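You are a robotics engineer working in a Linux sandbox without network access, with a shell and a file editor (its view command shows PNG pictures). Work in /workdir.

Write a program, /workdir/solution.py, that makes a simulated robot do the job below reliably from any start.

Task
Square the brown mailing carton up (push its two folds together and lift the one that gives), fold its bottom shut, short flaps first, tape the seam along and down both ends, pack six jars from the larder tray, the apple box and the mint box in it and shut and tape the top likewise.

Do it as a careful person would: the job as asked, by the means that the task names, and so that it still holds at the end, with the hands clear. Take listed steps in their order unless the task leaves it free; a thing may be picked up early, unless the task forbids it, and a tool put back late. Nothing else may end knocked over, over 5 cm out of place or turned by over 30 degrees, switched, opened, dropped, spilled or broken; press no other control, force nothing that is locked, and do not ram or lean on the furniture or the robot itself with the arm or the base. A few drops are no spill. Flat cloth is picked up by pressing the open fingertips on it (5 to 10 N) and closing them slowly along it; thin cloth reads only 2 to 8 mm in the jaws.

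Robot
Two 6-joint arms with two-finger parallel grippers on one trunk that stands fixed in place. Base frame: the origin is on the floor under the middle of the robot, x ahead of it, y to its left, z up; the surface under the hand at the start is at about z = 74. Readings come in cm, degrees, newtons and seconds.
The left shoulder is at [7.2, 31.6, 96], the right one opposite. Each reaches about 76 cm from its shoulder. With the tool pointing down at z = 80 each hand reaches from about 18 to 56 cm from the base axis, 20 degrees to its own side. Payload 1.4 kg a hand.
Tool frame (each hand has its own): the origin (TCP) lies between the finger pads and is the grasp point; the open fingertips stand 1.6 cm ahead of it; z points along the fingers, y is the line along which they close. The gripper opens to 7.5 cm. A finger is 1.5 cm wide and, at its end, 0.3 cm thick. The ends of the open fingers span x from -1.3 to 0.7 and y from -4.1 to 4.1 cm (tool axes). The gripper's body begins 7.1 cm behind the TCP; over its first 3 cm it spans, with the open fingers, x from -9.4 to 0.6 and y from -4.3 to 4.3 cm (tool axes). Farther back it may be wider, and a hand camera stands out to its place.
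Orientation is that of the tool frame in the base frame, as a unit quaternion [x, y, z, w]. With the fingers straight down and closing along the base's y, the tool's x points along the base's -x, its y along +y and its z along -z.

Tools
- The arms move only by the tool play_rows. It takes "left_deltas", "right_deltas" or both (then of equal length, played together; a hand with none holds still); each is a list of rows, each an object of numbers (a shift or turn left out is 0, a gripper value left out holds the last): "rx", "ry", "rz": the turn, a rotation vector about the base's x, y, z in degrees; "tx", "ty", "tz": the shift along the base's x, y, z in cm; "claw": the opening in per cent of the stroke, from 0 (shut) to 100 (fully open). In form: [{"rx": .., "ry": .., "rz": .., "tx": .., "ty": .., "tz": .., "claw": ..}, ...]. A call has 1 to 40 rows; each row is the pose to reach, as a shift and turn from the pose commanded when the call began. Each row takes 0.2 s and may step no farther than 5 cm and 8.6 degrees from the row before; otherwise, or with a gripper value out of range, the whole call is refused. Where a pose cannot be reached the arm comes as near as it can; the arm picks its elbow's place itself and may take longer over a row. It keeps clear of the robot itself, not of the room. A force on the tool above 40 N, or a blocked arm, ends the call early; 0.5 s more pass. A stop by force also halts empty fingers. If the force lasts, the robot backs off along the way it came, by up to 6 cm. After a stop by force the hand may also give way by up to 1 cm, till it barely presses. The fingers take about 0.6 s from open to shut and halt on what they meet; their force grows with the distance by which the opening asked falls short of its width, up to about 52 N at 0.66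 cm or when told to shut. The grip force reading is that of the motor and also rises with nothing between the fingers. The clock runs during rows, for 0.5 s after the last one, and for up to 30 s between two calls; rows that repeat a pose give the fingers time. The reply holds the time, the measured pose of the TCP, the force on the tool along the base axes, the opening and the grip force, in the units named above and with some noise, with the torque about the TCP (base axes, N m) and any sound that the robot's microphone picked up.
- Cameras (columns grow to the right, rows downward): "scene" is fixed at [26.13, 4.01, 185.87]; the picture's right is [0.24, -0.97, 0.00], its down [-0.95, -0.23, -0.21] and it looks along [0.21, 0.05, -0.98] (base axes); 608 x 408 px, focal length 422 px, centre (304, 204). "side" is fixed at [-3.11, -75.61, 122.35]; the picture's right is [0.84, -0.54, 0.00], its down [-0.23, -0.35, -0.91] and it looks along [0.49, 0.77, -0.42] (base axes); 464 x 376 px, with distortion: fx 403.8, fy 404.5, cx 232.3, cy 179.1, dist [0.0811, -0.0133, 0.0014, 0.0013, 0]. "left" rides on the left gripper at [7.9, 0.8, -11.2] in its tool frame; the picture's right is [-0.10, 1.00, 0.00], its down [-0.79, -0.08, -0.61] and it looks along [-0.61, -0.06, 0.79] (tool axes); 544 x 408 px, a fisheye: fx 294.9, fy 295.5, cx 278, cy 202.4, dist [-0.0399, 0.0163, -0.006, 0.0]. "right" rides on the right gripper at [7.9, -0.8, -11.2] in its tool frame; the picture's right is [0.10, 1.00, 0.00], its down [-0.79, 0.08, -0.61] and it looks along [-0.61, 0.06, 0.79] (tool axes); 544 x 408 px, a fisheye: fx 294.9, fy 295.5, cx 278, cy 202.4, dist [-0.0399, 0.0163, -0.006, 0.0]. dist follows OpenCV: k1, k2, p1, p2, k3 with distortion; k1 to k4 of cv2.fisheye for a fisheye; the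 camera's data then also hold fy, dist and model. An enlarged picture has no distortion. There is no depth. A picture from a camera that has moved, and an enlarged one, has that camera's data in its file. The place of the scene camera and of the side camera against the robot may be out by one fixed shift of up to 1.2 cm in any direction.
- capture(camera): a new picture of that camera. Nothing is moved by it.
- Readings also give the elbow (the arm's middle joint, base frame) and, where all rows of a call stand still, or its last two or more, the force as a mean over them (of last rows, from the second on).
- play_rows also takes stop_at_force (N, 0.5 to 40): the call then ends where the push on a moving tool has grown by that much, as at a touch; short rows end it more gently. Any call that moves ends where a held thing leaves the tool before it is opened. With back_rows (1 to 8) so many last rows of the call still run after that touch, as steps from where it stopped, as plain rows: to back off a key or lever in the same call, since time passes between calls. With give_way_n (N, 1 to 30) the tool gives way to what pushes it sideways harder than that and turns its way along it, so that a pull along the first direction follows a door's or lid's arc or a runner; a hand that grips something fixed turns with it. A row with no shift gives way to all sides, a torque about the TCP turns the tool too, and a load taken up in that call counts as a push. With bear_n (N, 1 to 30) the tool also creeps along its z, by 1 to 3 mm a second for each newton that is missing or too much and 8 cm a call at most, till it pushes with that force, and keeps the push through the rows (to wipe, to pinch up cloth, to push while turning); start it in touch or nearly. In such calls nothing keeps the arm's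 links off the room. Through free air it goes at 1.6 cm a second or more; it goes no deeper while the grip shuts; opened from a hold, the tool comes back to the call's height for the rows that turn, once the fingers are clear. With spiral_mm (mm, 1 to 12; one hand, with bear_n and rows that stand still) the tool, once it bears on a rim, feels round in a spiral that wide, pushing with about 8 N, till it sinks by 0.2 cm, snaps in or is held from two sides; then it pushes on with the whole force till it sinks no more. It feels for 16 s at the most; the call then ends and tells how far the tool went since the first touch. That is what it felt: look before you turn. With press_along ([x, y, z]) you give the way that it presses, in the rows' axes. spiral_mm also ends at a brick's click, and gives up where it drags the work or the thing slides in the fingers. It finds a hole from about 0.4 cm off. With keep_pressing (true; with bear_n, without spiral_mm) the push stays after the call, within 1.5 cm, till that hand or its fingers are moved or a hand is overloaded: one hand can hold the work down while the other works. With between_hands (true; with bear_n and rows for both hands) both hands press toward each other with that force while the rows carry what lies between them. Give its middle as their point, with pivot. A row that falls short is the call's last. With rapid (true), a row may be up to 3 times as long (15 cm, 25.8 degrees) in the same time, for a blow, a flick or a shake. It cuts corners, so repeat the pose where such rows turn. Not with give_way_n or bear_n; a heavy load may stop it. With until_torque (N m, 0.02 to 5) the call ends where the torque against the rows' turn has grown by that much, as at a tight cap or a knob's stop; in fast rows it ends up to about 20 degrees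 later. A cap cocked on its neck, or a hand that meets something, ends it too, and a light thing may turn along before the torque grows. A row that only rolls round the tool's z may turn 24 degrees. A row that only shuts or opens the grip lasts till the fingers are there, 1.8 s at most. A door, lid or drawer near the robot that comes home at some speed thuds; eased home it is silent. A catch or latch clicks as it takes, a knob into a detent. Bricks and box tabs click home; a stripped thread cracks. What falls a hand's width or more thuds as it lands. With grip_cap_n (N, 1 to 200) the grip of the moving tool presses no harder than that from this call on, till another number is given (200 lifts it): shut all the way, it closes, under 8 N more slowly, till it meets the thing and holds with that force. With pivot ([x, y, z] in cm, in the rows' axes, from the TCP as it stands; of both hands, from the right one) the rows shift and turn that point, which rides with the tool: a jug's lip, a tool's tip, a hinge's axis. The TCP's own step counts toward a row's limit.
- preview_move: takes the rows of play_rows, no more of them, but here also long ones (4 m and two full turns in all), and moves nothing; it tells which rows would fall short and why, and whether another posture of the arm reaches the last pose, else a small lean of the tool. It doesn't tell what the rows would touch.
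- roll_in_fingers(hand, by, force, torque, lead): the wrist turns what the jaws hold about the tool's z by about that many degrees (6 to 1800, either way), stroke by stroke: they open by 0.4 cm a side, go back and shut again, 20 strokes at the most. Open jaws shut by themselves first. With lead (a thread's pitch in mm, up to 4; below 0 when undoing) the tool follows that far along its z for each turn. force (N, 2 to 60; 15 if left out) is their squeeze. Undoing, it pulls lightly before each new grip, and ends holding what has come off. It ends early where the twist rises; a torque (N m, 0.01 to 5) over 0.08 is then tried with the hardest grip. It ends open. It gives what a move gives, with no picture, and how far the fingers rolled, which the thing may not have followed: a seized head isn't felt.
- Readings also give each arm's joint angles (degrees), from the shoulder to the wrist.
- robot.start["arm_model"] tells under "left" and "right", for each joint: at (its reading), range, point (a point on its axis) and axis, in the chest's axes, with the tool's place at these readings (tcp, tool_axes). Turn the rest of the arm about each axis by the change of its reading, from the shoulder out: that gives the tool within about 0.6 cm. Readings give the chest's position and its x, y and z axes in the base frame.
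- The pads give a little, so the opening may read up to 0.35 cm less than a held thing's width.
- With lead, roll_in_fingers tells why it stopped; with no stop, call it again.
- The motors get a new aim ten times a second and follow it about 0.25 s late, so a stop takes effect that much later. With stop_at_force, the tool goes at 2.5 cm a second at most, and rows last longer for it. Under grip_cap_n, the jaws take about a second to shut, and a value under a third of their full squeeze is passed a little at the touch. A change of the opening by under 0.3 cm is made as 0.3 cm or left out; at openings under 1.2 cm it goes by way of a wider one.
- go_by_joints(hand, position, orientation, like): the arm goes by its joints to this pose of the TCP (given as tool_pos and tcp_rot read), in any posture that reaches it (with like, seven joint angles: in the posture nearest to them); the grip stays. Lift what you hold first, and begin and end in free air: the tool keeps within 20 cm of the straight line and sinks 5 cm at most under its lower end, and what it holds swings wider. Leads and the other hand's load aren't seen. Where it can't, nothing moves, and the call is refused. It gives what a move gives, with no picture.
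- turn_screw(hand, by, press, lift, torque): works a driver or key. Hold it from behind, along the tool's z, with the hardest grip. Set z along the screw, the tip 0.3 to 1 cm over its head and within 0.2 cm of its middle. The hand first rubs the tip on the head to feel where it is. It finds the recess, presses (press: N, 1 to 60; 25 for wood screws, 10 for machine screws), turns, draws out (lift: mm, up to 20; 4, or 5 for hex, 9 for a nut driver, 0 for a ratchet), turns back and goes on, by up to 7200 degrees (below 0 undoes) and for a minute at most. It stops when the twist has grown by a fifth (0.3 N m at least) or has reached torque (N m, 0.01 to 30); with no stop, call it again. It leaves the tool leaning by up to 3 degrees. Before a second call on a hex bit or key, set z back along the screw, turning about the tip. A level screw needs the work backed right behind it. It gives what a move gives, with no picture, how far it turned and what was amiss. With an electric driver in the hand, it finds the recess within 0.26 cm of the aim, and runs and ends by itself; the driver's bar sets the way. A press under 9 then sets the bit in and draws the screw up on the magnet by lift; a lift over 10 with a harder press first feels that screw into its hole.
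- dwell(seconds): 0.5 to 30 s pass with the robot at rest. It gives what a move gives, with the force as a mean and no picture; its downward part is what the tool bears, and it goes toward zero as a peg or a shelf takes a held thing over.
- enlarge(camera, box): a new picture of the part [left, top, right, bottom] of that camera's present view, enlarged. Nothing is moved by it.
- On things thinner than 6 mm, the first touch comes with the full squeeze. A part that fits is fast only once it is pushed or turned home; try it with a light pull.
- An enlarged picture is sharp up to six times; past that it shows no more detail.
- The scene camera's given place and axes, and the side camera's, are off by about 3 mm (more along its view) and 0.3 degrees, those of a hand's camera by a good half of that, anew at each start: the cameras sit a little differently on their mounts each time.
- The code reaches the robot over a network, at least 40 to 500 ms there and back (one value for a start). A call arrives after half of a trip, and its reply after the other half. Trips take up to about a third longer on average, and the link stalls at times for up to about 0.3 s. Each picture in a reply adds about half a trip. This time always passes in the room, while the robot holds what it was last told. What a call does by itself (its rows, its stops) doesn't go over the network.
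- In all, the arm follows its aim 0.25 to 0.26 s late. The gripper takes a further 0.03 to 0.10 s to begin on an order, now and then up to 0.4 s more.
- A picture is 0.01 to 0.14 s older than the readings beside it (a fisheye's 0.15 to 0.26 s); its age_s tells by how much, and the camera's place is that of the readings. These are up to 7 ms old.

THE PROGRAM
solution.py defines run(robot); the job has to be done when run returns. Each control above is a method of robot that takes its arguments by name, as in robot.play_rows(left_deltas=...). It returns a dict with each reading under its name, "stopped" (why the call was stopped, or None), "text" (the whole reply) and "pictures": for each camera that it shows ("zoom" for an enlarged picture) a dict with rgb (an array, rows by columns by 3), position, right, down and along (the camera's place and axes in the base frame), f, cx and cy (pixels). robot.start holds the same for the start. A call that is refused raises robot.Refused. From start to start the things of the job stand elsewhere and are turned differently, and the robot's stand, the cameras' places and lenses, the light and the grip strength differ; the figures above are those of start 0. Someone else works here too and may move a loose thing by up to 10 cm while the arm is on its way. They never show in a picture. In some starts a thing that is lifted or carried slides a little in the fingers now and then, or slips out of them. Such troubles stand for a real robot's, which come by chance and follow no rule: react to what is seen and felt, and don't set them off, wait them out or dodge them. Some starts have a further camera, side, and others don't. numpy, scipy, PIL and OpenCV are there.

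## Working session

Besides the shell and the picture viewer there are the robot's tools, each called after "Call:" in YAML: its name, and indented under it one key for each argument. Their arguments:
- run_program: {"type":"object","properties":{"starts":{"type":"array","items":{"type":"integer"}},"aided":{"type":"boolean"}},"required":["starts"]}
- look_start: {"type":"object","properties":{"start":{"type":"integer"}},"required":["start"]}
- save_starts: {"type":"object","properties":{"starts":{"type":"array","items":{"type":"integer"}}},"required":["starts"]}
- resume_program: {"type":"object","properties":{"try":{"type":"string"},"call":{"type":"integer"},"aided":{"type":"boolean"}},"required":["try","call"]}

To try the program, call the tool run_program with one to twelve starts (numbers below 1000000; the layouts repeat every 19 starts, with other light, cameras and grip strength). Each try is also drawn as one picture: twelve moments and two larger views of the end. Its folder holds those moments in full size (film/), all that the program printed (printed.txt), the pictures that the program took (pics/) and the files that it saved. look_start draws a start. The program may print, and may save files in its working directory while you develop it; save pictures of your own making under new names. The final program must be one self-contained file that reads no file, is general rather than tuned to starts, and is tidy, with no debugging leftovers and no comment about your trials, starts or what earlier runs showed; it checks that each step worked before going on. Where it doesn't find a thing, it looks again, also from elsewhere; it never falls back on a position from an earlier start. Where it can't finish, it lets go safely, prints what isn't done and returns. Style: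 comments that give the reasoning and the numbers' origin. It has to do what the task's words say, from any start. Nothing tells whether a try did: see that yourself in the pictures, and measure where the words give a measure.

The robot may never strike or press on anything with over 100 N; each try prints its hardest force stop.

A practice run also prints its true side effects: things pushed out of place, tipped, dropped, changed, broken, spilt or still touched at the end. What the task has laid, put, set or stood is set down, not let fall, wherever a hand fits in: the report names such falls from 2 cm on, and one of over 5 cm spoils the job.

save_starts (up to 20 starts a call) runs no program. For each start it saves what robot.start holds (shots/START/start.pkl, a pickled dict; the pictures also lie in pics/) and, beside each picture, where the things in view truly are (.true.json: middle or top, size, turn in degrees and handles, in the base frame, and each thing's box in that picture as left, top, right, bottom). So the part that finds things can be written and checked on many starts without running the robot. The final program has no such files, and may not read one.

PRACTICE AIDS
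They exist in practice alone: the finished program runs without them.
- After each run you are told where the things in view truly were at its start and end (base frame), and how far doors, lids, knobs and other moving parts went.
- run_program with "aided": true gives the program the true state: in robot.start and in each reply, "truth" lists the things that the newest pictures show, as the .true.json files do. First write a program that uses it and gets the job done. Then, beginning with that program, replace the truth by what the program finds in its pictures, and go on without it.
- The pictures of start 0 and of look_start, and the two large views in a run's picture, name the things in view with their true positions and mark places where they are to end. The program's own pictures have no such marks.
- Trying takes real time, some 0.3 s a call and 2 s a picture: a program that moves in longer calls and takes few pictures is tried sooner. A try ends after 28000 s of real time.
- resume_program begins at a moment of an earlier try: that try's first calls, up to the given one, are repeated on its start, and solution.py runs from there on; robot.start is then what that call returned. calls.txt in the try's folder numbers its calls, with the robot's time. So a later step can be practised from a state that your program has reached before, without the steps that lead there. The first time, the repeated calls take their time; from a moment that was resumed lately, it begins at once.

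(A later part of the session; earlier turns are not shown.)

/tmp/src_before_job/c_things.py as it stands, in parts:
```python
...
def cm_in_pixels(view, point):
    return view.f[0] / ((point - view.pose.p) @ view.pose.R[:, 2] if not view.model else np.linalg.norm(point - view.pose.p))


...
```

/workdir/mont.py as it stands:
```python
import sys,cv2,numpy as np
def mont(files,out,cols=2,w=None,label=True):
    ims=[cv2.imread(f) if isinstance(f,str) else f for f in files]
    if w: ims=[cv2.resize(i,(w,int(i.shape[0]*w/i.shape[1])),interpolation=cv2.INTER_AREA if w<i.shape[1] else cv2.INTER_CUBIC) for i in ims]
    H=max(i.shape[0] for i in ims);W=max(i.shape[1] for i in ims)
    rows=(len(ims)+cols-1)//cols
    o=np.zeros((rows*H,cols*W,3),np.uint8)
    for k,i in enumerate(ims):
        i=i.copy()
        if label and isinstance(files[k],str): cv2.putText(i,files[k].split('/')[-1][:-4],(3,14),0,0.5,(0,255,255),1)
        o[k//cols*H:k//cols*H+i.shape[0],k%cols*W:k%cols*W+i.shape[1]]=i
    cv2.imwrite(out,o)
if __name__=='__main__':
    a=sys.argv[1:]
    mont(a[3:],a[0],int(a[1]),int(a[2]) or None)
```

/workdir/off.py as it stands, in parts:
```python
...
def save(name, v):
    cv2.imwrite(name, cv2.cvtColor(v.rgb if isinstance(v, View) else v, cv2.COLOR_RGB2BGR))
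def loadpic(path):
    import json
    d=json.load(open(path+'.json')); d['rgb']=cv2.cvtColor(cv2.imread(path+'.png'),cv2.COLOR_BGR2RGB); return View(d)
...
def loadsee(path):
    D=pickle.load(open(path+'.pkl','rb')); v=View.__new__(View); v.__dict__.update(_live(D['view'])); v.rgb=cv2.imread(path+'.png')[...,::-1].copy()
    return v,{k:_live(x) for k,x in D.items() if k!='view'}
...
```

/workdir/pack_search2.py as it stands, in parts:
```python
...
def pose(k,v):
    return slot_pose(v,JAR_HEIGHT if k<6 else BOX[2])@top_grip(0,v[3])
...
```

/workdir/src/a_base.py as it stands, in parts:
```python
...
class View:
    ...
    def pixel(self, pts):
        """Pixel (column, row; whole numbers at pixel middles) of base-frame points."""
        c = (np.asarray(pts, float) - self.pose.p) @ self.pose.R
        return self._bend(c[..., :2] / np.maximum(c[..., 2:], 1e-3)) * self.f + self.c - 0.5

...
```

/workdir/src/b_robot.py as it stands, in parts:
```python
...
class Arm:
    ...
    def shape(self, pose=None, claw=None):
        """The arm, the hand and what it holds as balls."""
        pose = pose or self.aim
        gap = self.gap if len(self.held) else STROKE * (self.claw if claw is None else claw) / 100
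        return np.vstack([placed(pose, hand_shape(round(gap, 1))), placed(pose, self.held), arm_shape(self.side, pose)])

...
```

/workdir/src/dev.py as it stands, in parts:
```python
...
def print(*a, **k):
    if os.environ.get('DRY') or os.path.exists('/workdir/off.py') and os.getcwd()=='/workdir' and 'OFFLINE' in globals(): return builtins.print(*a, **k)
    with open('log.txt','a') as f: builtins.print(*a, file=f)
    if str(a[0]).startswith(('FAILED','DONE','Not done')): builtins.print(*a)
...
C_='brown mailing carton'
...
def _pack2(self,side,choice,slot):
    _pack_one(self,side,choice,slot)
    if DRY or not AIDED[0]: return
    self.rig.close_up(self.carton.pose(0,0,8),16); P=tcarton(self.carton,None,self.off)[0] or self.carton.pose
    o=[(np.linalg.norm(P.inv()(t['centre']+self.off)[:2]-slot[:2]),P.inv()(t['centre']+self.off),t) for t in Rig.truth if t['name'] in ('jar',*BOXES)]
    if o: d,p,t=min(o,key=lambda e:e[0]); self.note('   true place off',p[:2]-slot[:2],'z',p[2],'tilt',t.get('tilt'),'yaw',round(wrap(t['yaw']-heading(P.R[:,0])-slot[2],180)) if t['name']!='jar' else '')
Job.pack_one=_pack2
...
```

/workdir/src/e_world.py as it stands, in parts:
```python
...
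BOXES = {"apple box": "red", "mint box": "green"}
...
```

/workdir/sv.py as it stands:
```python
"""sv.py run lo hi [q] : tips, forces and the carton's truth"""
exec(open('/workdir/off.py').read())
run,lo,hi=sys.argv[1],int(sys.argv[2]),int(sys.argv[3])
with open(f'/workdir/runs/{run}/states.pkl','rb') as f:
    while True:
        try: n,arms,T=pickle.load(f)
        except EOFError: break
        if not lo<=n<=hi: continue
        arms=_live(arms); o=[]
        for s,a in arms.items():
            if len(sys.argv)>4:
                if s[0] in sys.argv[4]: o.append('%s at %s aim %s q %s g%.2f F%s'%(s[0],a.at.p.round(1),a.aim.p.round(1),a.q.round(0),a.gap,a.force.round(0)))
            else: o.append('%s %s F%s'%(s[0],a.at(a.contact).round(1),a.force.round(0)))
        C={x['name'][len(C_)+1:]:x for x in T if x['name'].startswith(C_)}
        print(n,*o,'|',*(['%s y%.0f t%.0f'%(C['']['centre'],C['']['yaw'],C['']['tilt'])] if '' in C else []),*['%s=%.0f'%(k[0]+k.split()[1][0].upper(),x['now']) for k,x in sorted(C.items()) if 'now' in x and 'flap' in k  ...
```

View /workdir/v.png

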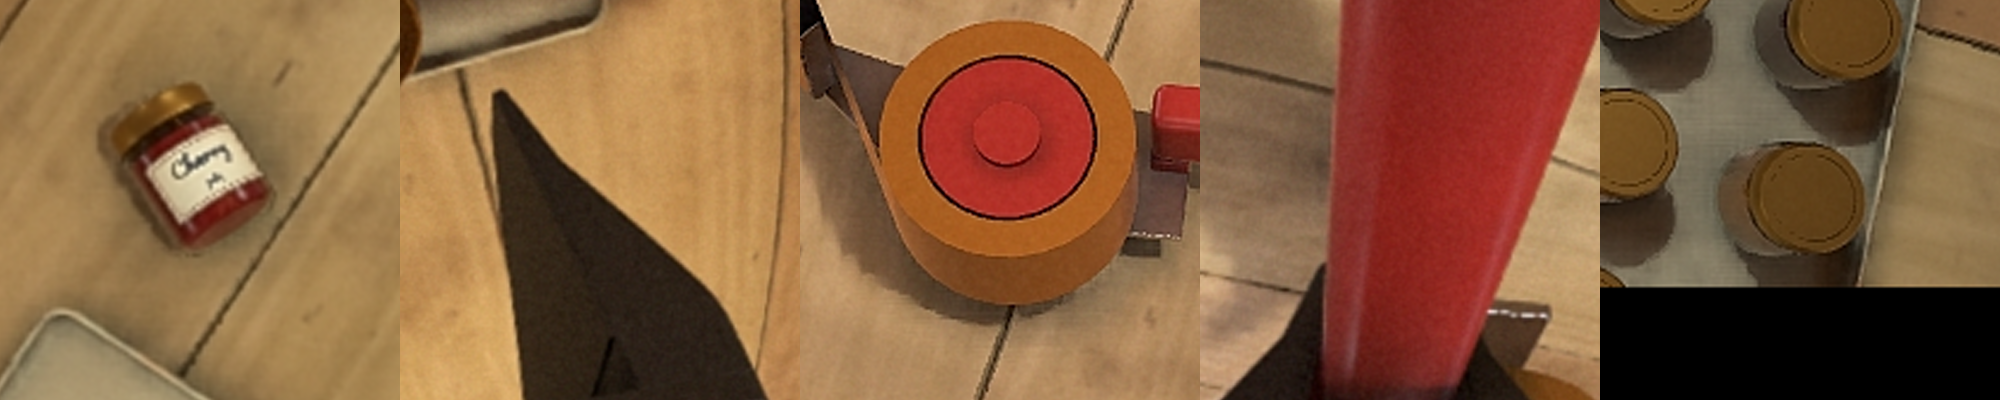

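```bash
cd /workdir && for s in 47 44; do grep "held\|true place" runs/059_start$s/log.txt | grep -v STOPPED | sed 's/off in tool//; s/true place off/P/' | cut -c1-70 | tr -s ' ' | paste - - | head -12; echo; done; ls runs/059_start47/held*.png | wc -l; python3 mont.py v.png 6 320 $(ls runs/059_start47/held*.png | head -15) $(ls runs/059_start42/held*.png runs/059_start43/held307.png | tail -3)
```

```text
[49] 98s held gun [-0.2 -0. 0.2] tilt 0 gap 2.18	[155] 302s held gun [-0.3 -0. 2.9] tilt 107 gap 2.18
[157] 307s held gun [-0. -0.2 2.6] tilt 18 gap 2.18	[173] 332s held gun [-0.3 -0.1 0.2] tilt 91 gap 2.18
[197] 385s held gun [ 1.9 -0.1 0. ] tilt 3 gap 2.18	[248] 479s held jar 4 [-0.2 0. 0. ] tilt 7 gap 4.9
[256] 493s P [ 0.48 -0.5 ] z 4.0 tilt 0 yaw 	[265] 508s held jar 5 [-0.3 0.2 0.1] tilt 12 gap 4.86
[273] 522s P [-0.05 -0.37] z 4.0 tilt 0 yaw 	[282] 536s held jar 0 [ 0.2 0.1 -0.3] tilt 16 gap 4.9
[290] 550s P [0.07 0. ] z 4.0 tilt 0 yaw 	[298] 561s held jar 2 [-0.4 -0. -0.1] tilt 0 gap 4.83
[312] 585s held jar 2 [-0.2 0.1 0. ] tilt 16 gap 4.9	[320] 599s P [ 0.07 -0.21] z 3.7 tilt 0 yaw 
[328] 614s held jar 1 [ 0.1 0. -0.1] tilt 0 gap 4.9	[342] 636s held jar 1 [ 0.2 0.1 -0.1] tilt 12 gap 4.86
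[350] 650s P [0.5 0.04] z 3.8 tilt 5 yaw 	[358] 666s held jar 3 [ 0.1 0.2 -0.1] tilt 0 gap 4.83
[372] 693s held jar 3 [-0.4 0. -0.1] tilt 12 gap 4.9	[380] 707s P [ 0.48 -0.39] z 3.8 tilt 4 yaw 
[390] 727s held apple box [-0.3 -0.1 0.2] tilt 8 gap 3.33	[398] 739s P [ 0.16 -0.03] z 4.3 tilt 0 yaw 0
[412] 762s held mint box [ 0.4 0.1 -0.7] tilt 0 gap 5.51	[427] 793s held mint box [-0.3 0.1 -0.2] tilt 17 gap 3.33

[49] 96s held gun [0. 0.4 0.1] tilt 1 gap 2.17	[148] 298s held gun [-0.4 0.2 0.2] tilt 91 gap 2.2
[173] 355s held gun [-0.3 -0.4 -0. ] tilt 1 gap 2.2	[216] 440s held jar 4 [-0.2 0.2 0. ] tilt 8 gap 4.7
[224] 453s P [ 0.4 -0.24] z 4.0 tilt 0 yaw 	[233] 466s held jar 5 [-0. -0. -0.1] tilt 12 gap 4.83
[241] 479s P [-0.2 -0.3] z 4.0 tilt 0 yaw 	[250] 492s held jar 1 [ 0.3 -0.1 0. ] tilt 16 gap 4.83
[258] 505s P [0.21 0.19] z 4.0 tilt 0 yaw 	[267] 520s held jar 3 [0.2 0.1 0. ] tilt 16 gap 4.65
[275] 532s P [ 0.2 -0.01] z 3.7 tilt 0 yaw 	[284] 547s held jar 2 [-0.2 -0.4 0.7] tilt 12 gap 4.65
[292] 560s P [0.29 0.07] z 3.9 tilt 5 yaw 	[300] 573s held jar 0 [-0.1 0.3 0.1] tilt 0 gap 4.83
[314] 596s held jar 0 [-0.2 0.3 0.1] tilt 12 gap 4.67	[322] 610s P [ 0.34 -0.19] z 3.7 tilt 0 yaw 
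[332] 630s held apple box [-0.1 0.1 -0.1] tilt 8 gap 3.3	[340] 642s P [0.09 0.04] z 4.3 tilt 0 yaw -1
[348] 661s held mint box [ 0. -0.1 -0.4] tilt 0 gap 3.33	[362] 687s held mint box [-0.2 0.3 -0.1] tilt 11 gap 3.33
[370] 700s P [ 0.42 -0.13] z 4.3 tilt 0 yaw 0	[418] 795s held gun [-0.4 0.1 0.3] tilt 91 gap 2.2
[443] 851s held gun [ 0.6 -0.4 0.5] tilt 5 gap 2.2	[458] 880s held gun [-0.5 0.2 0.5] tilt 1 gap 2.17

23
```

View /workdir/v.png

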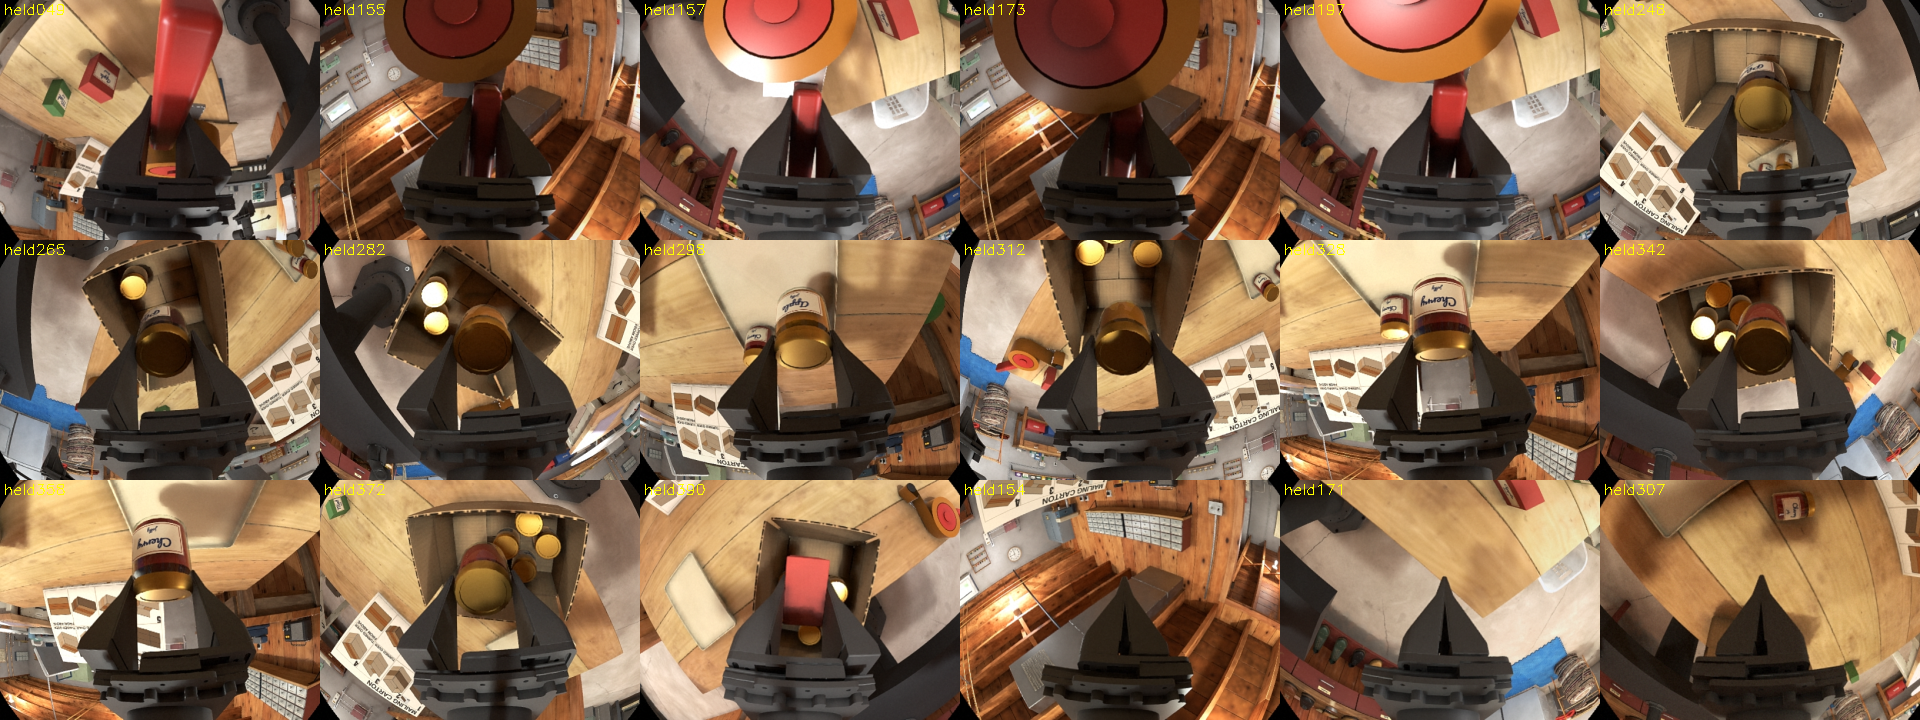

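```bash
cd /workdir && cat > k.py <<'EOF'
exec(open('/workdir/off.py').read())
for run in sorted(glob.glob('runs/05[89]*/states.pkl')):
    last={}; out=[]
    with open(run,'rb') as f:
        while True:
            try: n,arms,T=pickle.load(f)
            except EOFError: break
            tips=[a[2]['at'][2]['p'] for a in arms.values()]
            for t in T:
                if t['name'] in ('red tape gun','apple box','mint box','larder tray','tray',C_) and 'centre' in t:
                    c=np.array(t['centre']); near=min(np.linalg.norm(c-p) for p in tips); o=last.get(t['name'])
                    if o is not None and n<60 and np.linalg.norm(c-o[0])>2 and near>9 and o[2]>9: out.append((t['name'],o[1],n,(c-o[0]).round(1).tolist()))
                    last[t['name']]=(c,n,near)
    print(run.split('/')[1],out)
print([t for t in pickle.load(open('runs/059_start44/see206_carton.pkl','rb'))['truth'] if t['name'] in('jar','apple box') or 'tray' in t['name']][:3])
import json
print([t for t in json.load(open('shots/5/pics/000_scene.true.json'))['things'] if 'tray' in t['name'] or 'box' in t['name']])
EOF
python3 k.py; grep -h "STOPPED" runs/059_start4[123]/log.txt runs/059_start58/log.txt | grep "left the" | cut -c1-110; python3 sv.py 059_start43 305 308 l | cut -c1-130;  python3 sv.py 059_start41 376 379 r | cut -c1-130
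```

```text
058_start2 []
058_start24 []
058_start25 []
058_start28 []
058_start39 []
059_start41 []
059_start42 []
059_start43 []
059_start44 []
059_start46 []
059_start47 []
059_start51 []
059_start52 []
059_start57 []
059_start58 []
[{'name': 'jar', 'centre': [49.5, 25.7, 77.7], 'size': [5.0, 5.0, 6.6], 'yaw': -81.0, 'tilt': 0, 'foot_top_z': [74.4, 81.0]}, {'name': 'jar', 'centre': [49.5, 17.3, 77.7], 'size': [5.0, 5.0, 6.6], 'yaw': -99.0, 'tilt': 0, 'foot_top_z': [74.4, 81.0]}, {'name': 'jar', 'centre': [57.4, 17.3, 77.7], 'size': [5.0, 5.0, 6.6], 'yaw': -81.0, 'tilt': 0, 'foot_top_z': [74.4, 81.0]}]
[{'name': 'apple box', 'centre': [47.6, -33.5, 77.6], 'size': [5.6, 3.4, 7.2], 'yaw': -109.0, 'tilt': 0, 'foot_top_z': [74.0, 81.2], 'box': [339, 74, 361, 101]}, {'name': 'mint box', 'centre': [61.1, -35.3, 77.6], 'size': [5.6, 3.4, 7.2], 'yaw': -93.0, 'tilt': 0, 'foot_top_z': [74.0, 81.2], 'box': [308, 50, 326, 79]}]
  [144] play_rows STOPPED: stopped in row 9 (left hand): the held thing left the tool; the commanded pose is n
  [145] play_rows STOPPED: stopped in row 3 (left hand): the held thing left the tool; the commanded pose is n
  [254] play_rows STOPPED: stopped in row 4 (left hand): the held thing left the tool; the commanded pose is n
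  [377] play_rows STOPPED: stopped in row 9 (right hand): the held thing left the tool; the commanded pose is 
  [449] play_rows STOPPED: stopped in row 9 (left hand): the held thing left the tool; the commanded pose is n
  [450] play_rows STOPPED: stopped in row 5 (left hand): the held thing left the tool; the commanded pose is n
  [126] play_rows STOPPED: stopped in row 12 (left hand): the held thing left the tool; the commanded pose is 
  [155] play_rows STOPPED: stopped in row 1 (right hand): the held thing left the tool; the commanded pose is 
  [130] play_rows STOPPED: stopped in row 7 (left hand): the held thing left the tool; the commanded pose is n
  [306] play_rows STOPPED: stopped in row 5 (left hand): the held thing left the tool; the commanded pose is n
  [132] play_rows STOPPED: stopped in row 8 (left hand): the held thing left the tool; the commanded pose is n
  [157] play_rows STOPPED: stopped in row 7 (right hand): the held thing left the tool; the commanded pose is 
305 l at [58.3 36.4 87.8] aim [58.5 36.5 87.8] q [  -2.   59.   39.   81.   93. -110.] g4.88 F[ 6.  1. -1.] | [45.2, 4.4, 79.0] y-
306 l at [57.  21.5 94.2] aim [42.2  0.4 99.2] q [  15.   48.   46.   80.   94. -104.] g0.00 F[ 1.  0. -1.] | [45.2, 4.4, 79.0] y-
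307 l at [57.  21.5 94.2] aim [57.  21.5 94.2] q [  15.   48.   46.   80.   94. -104.] g0.00 F[ 1.  0. -1.] | [45.2, 4.4, 79.0] y-
308 l at [47.1 -0.5 90.2] aim [46.6 -2.1 88.9] q [ 44.  52.  47.  77.  97. -95.] g0.00 F[-2.  6.  6.] | [45.6, 2.1, 79.0] y-55 t90
376 r at [ 48.2 -47.6  87.8] aim [ 48.1 -47.5  88.1] q [ -9.  39.  83.  56. 114. -95.] g3.31 F[-2. -0. -1.] | [45.0, 5.1, 79.0] y-
377 r at [ 51.4 -21.6  98.8] aim [43.4 -3.1 99.8] q [ 25.  35.  65.  74. 115. -89.] g1.36 F[-1. -2. -1.] | [45.0, 5.1, 79.0] y-44 
378 r at [ 51.4 -21.6  98.8] aim [ 51.4 -21.6  98.8] q [ 25.  35.  65.  74. 115. -89.] g1.36 F[-1. -2. -1.] | [45.0, 5.1, 79.0] y-
379 r at [45.6 -8.1 92. ] aim [46.1 -5.4 89.6] q [ 45.  43.  69.  73. 120. -89.] g0.00 F[-5. -2. 15.] | [45.0, 5.1, 79.0] y-44 t90
```

```bash
cd /workdir && cat > k.py <<'EOF'
exec(open('/workdir/off.py').read())
def crop(v,p,h=7,size=300):
    px=v.pixel(np.array(p)); r=h*cm_in_pixels(v,np.array(p)); M=np.array([[size/2/r,0,size/2-px[0]*size/2/r],[0,size/2/r,size/2-px[1]*size/2/r]])
    return cv2.warpAffine(v.rgb,M,(size,size),flags=cv2.INTER_CUBIC)
outs=[]
p=np.array((58.1,-30.7,75.7))
for f in sorted(glob.glob('runs/059_start41/pics/*.json')):
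    if 'true' in f or not 379<int(f.split('/')[-1][:3])<590: continue
    v=loadpic(f[:-5]); px=v.pixel(p)
    if 25<px[0]<v.rgb.shape[1]-25 and 25<px[1]<v.rgb.shape[0]-25 and (p-v.pose.p)@v.pose.R[:,2]>0 and len(outs)<3 and (v.model or not outs): print(f); outs.append(crop(v,p))
for f in sorted(glob.glob('runs/059_start4[467]/find*.pkl')):
    v,D=loadsee(f[:-4])
    if D['thing'].name in BOXES and v.model and len(outs)<6 and abs(v.pose.R[2,2])<.75: outs.append(crop(v,D['thing'].pose(0,0,-3.6)))
save('v.png',np.hstack(outs))
EOF
python3 k.py
```

```text
runs/059_start41/pics/395_left.json
runs/059_start41/pics/420_right.json
runs/059_start41/pics/428_right.json
```

View /workdir/v.png

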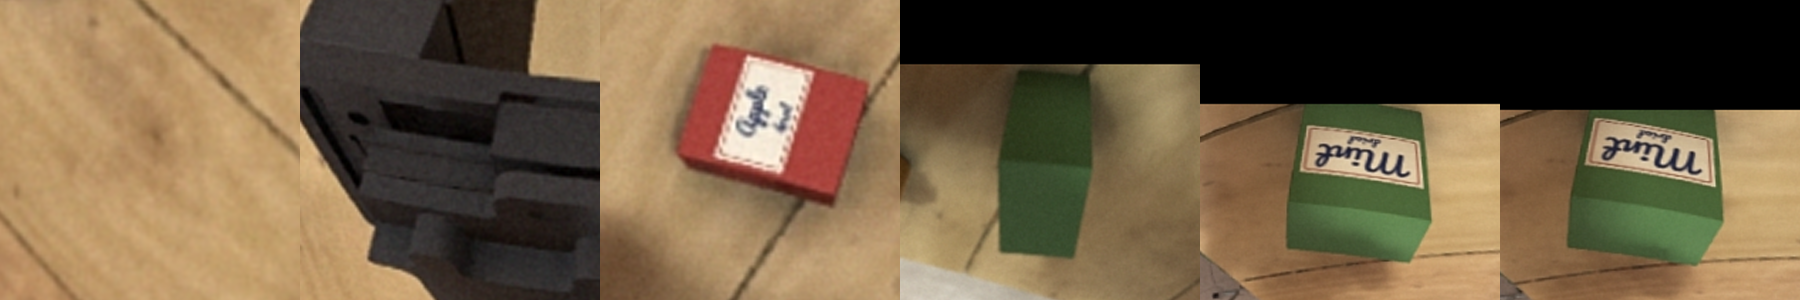

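```bash
cd /workdir && wc -l src/*.py && cat build.sh && cat src/a_base.py
```

```text
   296 src/a_base.py
   267 src/b_robot.py
   116 src/c_see.py
   146 src/c_things.py
   115 src/d_calib.py
   278 src/dev.py
   257 src/e_world.py
   126 src/e_xfit.py
   815 src/f_job.py
  2416 total
#!/bin/bash
# build.sh exp/file.py : dev build
cd /workdir; cat src/[a-z]_*.py src/dev.py $1 > solution.py; python3 -m py_compile solution.py
import collections
import functools
import itertools
import math
import re

import cv2
import numpy as np
from scipy import ndimage, optimize, spatial
from scipy.spatial.transform import Rotation

TABLE = 74.0
EX, EY, EZ = np.eye(3)
SIDES = ("left", "right")

# The carton, outside: long and short walls, their height, and the flaps (half a short wall).
LONG, WIDE, DEEP, FLAP, CARD = 22.0, 15.0, 9.6, 7.5, 0.35
FLAT_LONG, FLAT_WIDE = LONG + WIDE + 0.1, DEEP + 2 * FLAP + 0.2

TAPE_WIDTH = 4.8
STROKE = 7.5                      # the gripper's widest opening
TIP = np.array([-0.3, 0, 1.6])    # middle of the shut fingertips in the tool's frame


class Failed(Exception):
    """A step did not work and cannot be mended."""


# ------------------------------------------------------------------ geometry

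def vec(*a):
    return np.array(a, float)


def unit(v):
    v = np.asarray(v, float)
    return v / np.linalg.norm(v)


def rot(axis, deg):
    return cv2.Rodrigues(unit(axis) * math.radians(deg))[0]


def rotvec(R):
    """Rotation vector in degrees."""
    return np.degrees(Rotation.from_matrix(R).as_rotvec())


def from_rotvec(v):
    return cv2.Rodrigues(np.radians(v))[0]


def heading(v):
    return math.degrees(math.atan2(v[1], v[0]))


def level(deg):
    return vec(math.cos(math.radians(deg)), math.sin(math.radians(deg)), 0)


def wrap(a, period=360.0):
    return (a + period / 2) % period - period / 2


class Pose:
    """A rigid frame: origin p and axes R (columns)."""

    def __init__(self, p=(0, 0, 0), R=None):
        self.p = np.array(p, float)
        self.R = np.eye(3) if R is None else np.array(R, float)

    def __matmul__(self, other):
        return Pose(self.p + self.R @ other.p, self.R @ other.R)

    def __call__(self, *pts):
        pts = np.array(pts[0] if len(pts) == 1 else pts, float)
        return pts @ self.R.T + self.p

    def inv(self):
        return Pose(-self.R.T @ self.p, self.R.T)

    def shifted(self, v):
        return Pose(self.p + v, self.R)

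    def turned(self, axis, deg, about=None):
        about = self.p if about is None else about
        Q = rot(axis, deg)
        return Pose(about + Q @ (self.p - about), Q @ self.R)

    def toward(self, other, t):
        return Pose(self.p + t * (other.p - self.p), from_rotvec(t * rotvec(other.R @ self.R.T)) @ self.R)

    def gap(self, other):
        """Distance (cm) and angle (degrees) to another pose."""
        return np.linalg.norm(other.p - self.p), np.linalg.norm(rotvec(other.R @ self.R.T))


def tool_axes(z, x):
    """Tool axes with the fingers along z and the camera side as near to x as can be."""
    z = unit(z)
    x = unit(np.asarray(x, float) - z * np.dot(x, z))
    return np.column_stack([x, np.cross(z, x), z])


def down(yaw=0.0, lean=0.0, toward=None):
    """Fingers down, the camera behind them as seen along the heading yaw; lean tips them toward that or another heading."""
    return rot(level(90 + (yaw if toward is None else toward)), -lean) @ rot(EZ, yaw) @ np.diag([-1.0, 1.0, -1.0])


# ---------------------------------------------------------------- kinematics
# Link lengths as robot.start["arm_model"] gives them with the arm turned to its zero posture.
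SHOULDER_Z, SHOULDER_OUT, UPPER = 96.0, 2.0, 26.4
FORE, FORE_BEND = math.hypot(24.5, 6.0), math.degrees(math.atan2(6.0, 24.5))
WRIST, WRIST_TO_TCP = 7.4, vec(4.4, 0, 16.63)
# A straight elbow may snap over to its other side and stay there, so it is always kept bent by 8 degrees.
REACH = math.sqrt(UPPER ** 2 + FORE ** 2 + 2 * UPPER * FORE * math.cos(math.radians(8)))
LIMITS = np.array([[-148, 173], [-88, 118], [FORE_BEND + 6, 175], [-88, 88], [2, 178], [-118, 118]], float)


def hand_sign(side):
    return 1.0 if side == "left" else -1.0


def arm_frames(side, q):
    """Shoulder, elbow, wrist-pitch and wrist-centre points and the tool's pose at the joint angles q."""
    s = hand_sign(side)
    R = rot(EZ, -s * q[0])
    shoulder = vec(6, 30 * s, SHOULDER_Z) + R @ vec(SHOULDER_OUT, 0, 0)
    R = R @ rot(EY, q[1])
    elbow = shoulder + R @ vec(0, 0, UPPER)
    R = R @ rot(EY, q[2] - 90)
    pitch = elbow + R @ vec(24.5, 0, 6.0)
    R = R @ rot(EY, q[3])
    centre = pitch + R @ vec(WRIST, 0, 0)
    R = R @ rot(EZ, s * (q[4] - 90)) @ rot(EX, -s * q[5]) @ rot(EY, 90)
    return shoulder, elbow, pitch, centre, Pose(centre + R @ WRIST_TO_TCP, R)


def solve_arm(side, pose):
    """Joint angles for a tool pose and their least room (degrees) to a limit; the room is negative out of reach."""
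    s = hand_sign(side)
    w = pose.p - pose.R @ WRIST_TO_TCP - vec(6, 30 * s, SHOULDER_Z)
    yaw = heading(w)
    R = rot(EZ, -yaw) @ pose.R
    z = R[:, 2]
    tilt = math.degrees(math.atan2(-z[2], z[0]))
    if tilt < -120:
        tilt += 360
    swing = math.degrees(math.asin(np.clip(z[1], -1, 1)))
    x = (rot(EY, tilt) @ rot(EZ, swing)).T @ R[:, 0]
    roll = math.degrees(math.atan2(x[1], -x[2]))
    r = math.hypot(w[0], w[1]) - SHOULDER_OUT - WRIST * math.cos(math.radians(tilt))
    h = w[2] + WRIST * math.sin(math.radians(tilt))
    d = math.hypot(r, h)
    short = max(d - REACH, 0.0)
    d = min(max(d, 2.0), REACH)
    inner = math.degrees(math.acos((UPPER ** 2 + FORE ** 2 - d * d) / (2 * UPPER * FORE)))
    lift = math.degrees(math.atan2(r, h) - math.acos((UPPER ** 2 + d * d - FORE ** 2) / (2 * UPPER * d)))
    bend = 180 - inner + FORE_BEND
    q = vec(-s * yaw, lift, bend, tilt - lift - bend + 90, 90 + s * swing, -s * roll)
    # A nearly straight elbow is a limit too: 12 degrees from straight is counted as none to spare.
    room = min(np.min(q - LIMITS[:, 0]), np.min(LIMITS[:, 1] - q), 168 - inner - 10 * short)
    return q, room


def glide(side, a, b):
    """Poses along the straight line between two postures; unlike a straight line of the tool it meets no joint limit."""
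    qa, qb = solve_arm(side, a)[0], solve_arm(side, b)[0]
    distance, angle = a.gap(b)
    n = math.ceil(max(np.abs(qb - qa).max() / 7.5, distance / 3.8, angle / 7.5, 0.1))
    return [arm_frames(side, qa + k / n * (qb - qa))[-1] for k in range(1, n)] + [b]


def eased(side, pose, about=None, room=6):
    """The pose, with the fingers tipped away from the shoulder as far as it takes to reach it."""
    across = level(90 + heading(pose.p - vec(6, 30 * hand_sign(side), 0)))
    poses = [pose.turned(across, -lean, about) for lean in range(0, 61, 4)]
    return max(poses, key=lambda p: min(solve_arm(side, p)[1], room))


# -------------------------------------------------------------------- shapes

def chain(a, b, radius):
    """Balls (rows of x, y, z, radius) along a line."""
    n = 2 + int(np.linalg.norm(np.subtract(b, a)) / max(radius, 1.0))
    return np.column_stack([np.linspace(a, b, n), np.full(n, radius)])


@functools.lru_cache(64)
def hand_shape(gap):
    """The gripper as balls in the tool's frame, as measured in side views; gap is its opening."""
    parts = [chain((-4.4, 0, -10), (-4.4, 0, -15), 2.9), chain((-4.4, 0, -17), (-4.4, 0, -17), 4.2),
             chain((-1.6, 0, -13.1), (7, 0, -13.1), 0.9), chain((8.5, -1, -12.6), (8.5, 1, -12.6), 1.6)]
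    for s in (-1, 1):
        for z, back, thick in ((1.5, -0.5, 0.2), (0.7, -1.3, 0.35), (-0.3, -2.2, 0.5), (-1.5, -3.4, 0.8),
                               (-2.8, -4.9, 1.25), (-4.0, -6.4, 1.7)):
            y, r = s * (gap + thick) / 2, thick / 2
            parts.append(chain((0.6 - r, y, z), (back + r, y, z), r))
        parts.append(chain((-8.5, s * (gap / 2 + 1.15), -5.9), (-0.6, s * (gap / 2 + 1.15), -5.9), 1.15))
        parts += [chain((-8.5, s * y, -8.0), (-0.3, s * y, -8.0), 0.9) for y in (1.1, 3.4)]
    return np.vstack(parts)


def arm_shape(side, pose):
    """The links from the shoulder to the wrist as balls, as measured in pictures; the forearm is cranked at the elbow."""
    q = solve_arm(side, pose)[0]
    shoulder, elbow, pitch, centre, _ = arm_frames(side, q)
    across = level(90 - hand_sign(side) * q[0])
    crank = pitch - 19 * rot(across, FORE_BEND) @ unit(pitch - elbow)
    motor = np.cross(unit(centre - pitch), across)
    return np.vstack([chain(shoulder, elbow, 3.6), chain(crank, pitch, 3.5), chain(pitch, centre + 3 * motor, 3.4),
                      chain(centre + 3 * motor, centre + 6 * motor, 3.4)]
                     + [chain(elbow + s * across, crank + s * across, 3.2) for s in (-2, 2)])


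def lattice(low, high, pitch=2.0):
    """Points that fill a box, as balls of no size."""
    axes = [np.linspace(a, b, 1 + math.ceil((b - a) / pitch)) for a, b in zip(low, high)]
    return np.array(list(itertools.product(*axes, [0.0])))


def placed(pose, balls):
    return np.column_stack([pose(balls[:, :3]), balls[:, 3]])


class Block:
    """A box-shaped obstacle."""

    def __init__(self, pose, size):
        self.pose, self.half = pose, np.array(size, float) / 2

    def distance(self, balls):
        d = np.abs(self.pose.inv()(balls[:, :3])) - self.half
        return np.min(np.linalg.norm(np.maximum(d, 0), axis=1) + np.minimum(d.max(1), 0) - balls[:, 3])


class Balls:
    """An obstacle made of balls."""

    def __init__(self, balls):
        self.balls = balls

    def distance(self, balls):
        return np.min(spatial.distance.cdist(self.balls[:, :3], balls[:, :3]) - self.balls[:, 3:] - balls[:, 3])


# ------------------------------------------------------------------- cameras

class View:
    """One picture with the data of its camera."""

    def __init__(self, pic):
        self.rgb = np.asarray(pic["rgb"])
        self.pose = Pose(pic["position"], Rotation.from_matrix(
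            np.column_stack([pic["right"], pic["down"], pic["along"]])).as_matrix())
        self.f = vec(pic["f"], pic.get("fy", pic["f"]))
        self.c = vec(pic["cx"], pic["cy"])
        self.model = pic.get("model")
        self.dist = np.array(pic.get("dist", np.zeros(5)), float)

    def _bend(self, n):
        r2 = np.sum(n * n, -1, keepdims=True)
        k = self.dist
        if self.model == "fisheye":
            r = np.sqrt(r2) + 1e-9
            t = np.arctan(r)
            return n / r * t * (1 + t * t * (k[0] + t * t * (k[1] + t * t * (k[2] + t * t * k[3]))))
        if self.model:
            x, y = n[..., :1], n[..., 1:]
            skew = np.concatenate([2 * k[2] * x * y + k[3] * (r2 + 2 * x * x),
                                   k[2] * (r2 + 2 * y * y) + 2 * k[3] * x * y], -1)
            return n * (1 + r2 * (k[0] + r2 * (k[1] + r2 * k[4]))) + skew
        return n

    def pixel(self, pts):
        """Pixel (column, row; whole numbers at pixel middles) of base-frame points."""
        c = (np.asarray(pts, float) - self.pose.p) @ self.pose.R
        return self._bend(c[..., :2] / np.maximum(c[..., 2:], 1e-3)) * self.f + self.c - 0.5

    def ray(self, px):
        want = (np.asarray(px, float) + 0.5 - self.c) / self.f
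        n = want
        if self.model == "fisheye":
            k, d = self.dist, np.linalg.norm(want, axis=-1, keepdims=True) + 1e-9
            t = d
            for _ in range(8):
                t = d / (1 + t * t * (k[0] + t * t * (k[1] + t * t * (k[2] + t * t * k[3]))))
            n = want / d * np.tan(np.minimum(t, 1.55))
        elif self.model:
            for _ in range(8):
                n = n + want - self._bend(n)
        return np.concatenate([n, np.ones_like(n[..., :1])], -1) @ self.pose.R.T

    def at_height(self, px, z):
        d = self.ray(px)
        return self.pose.p + d * ((z - self.pose.p[2]) / d[..., 2])[..., None]
```

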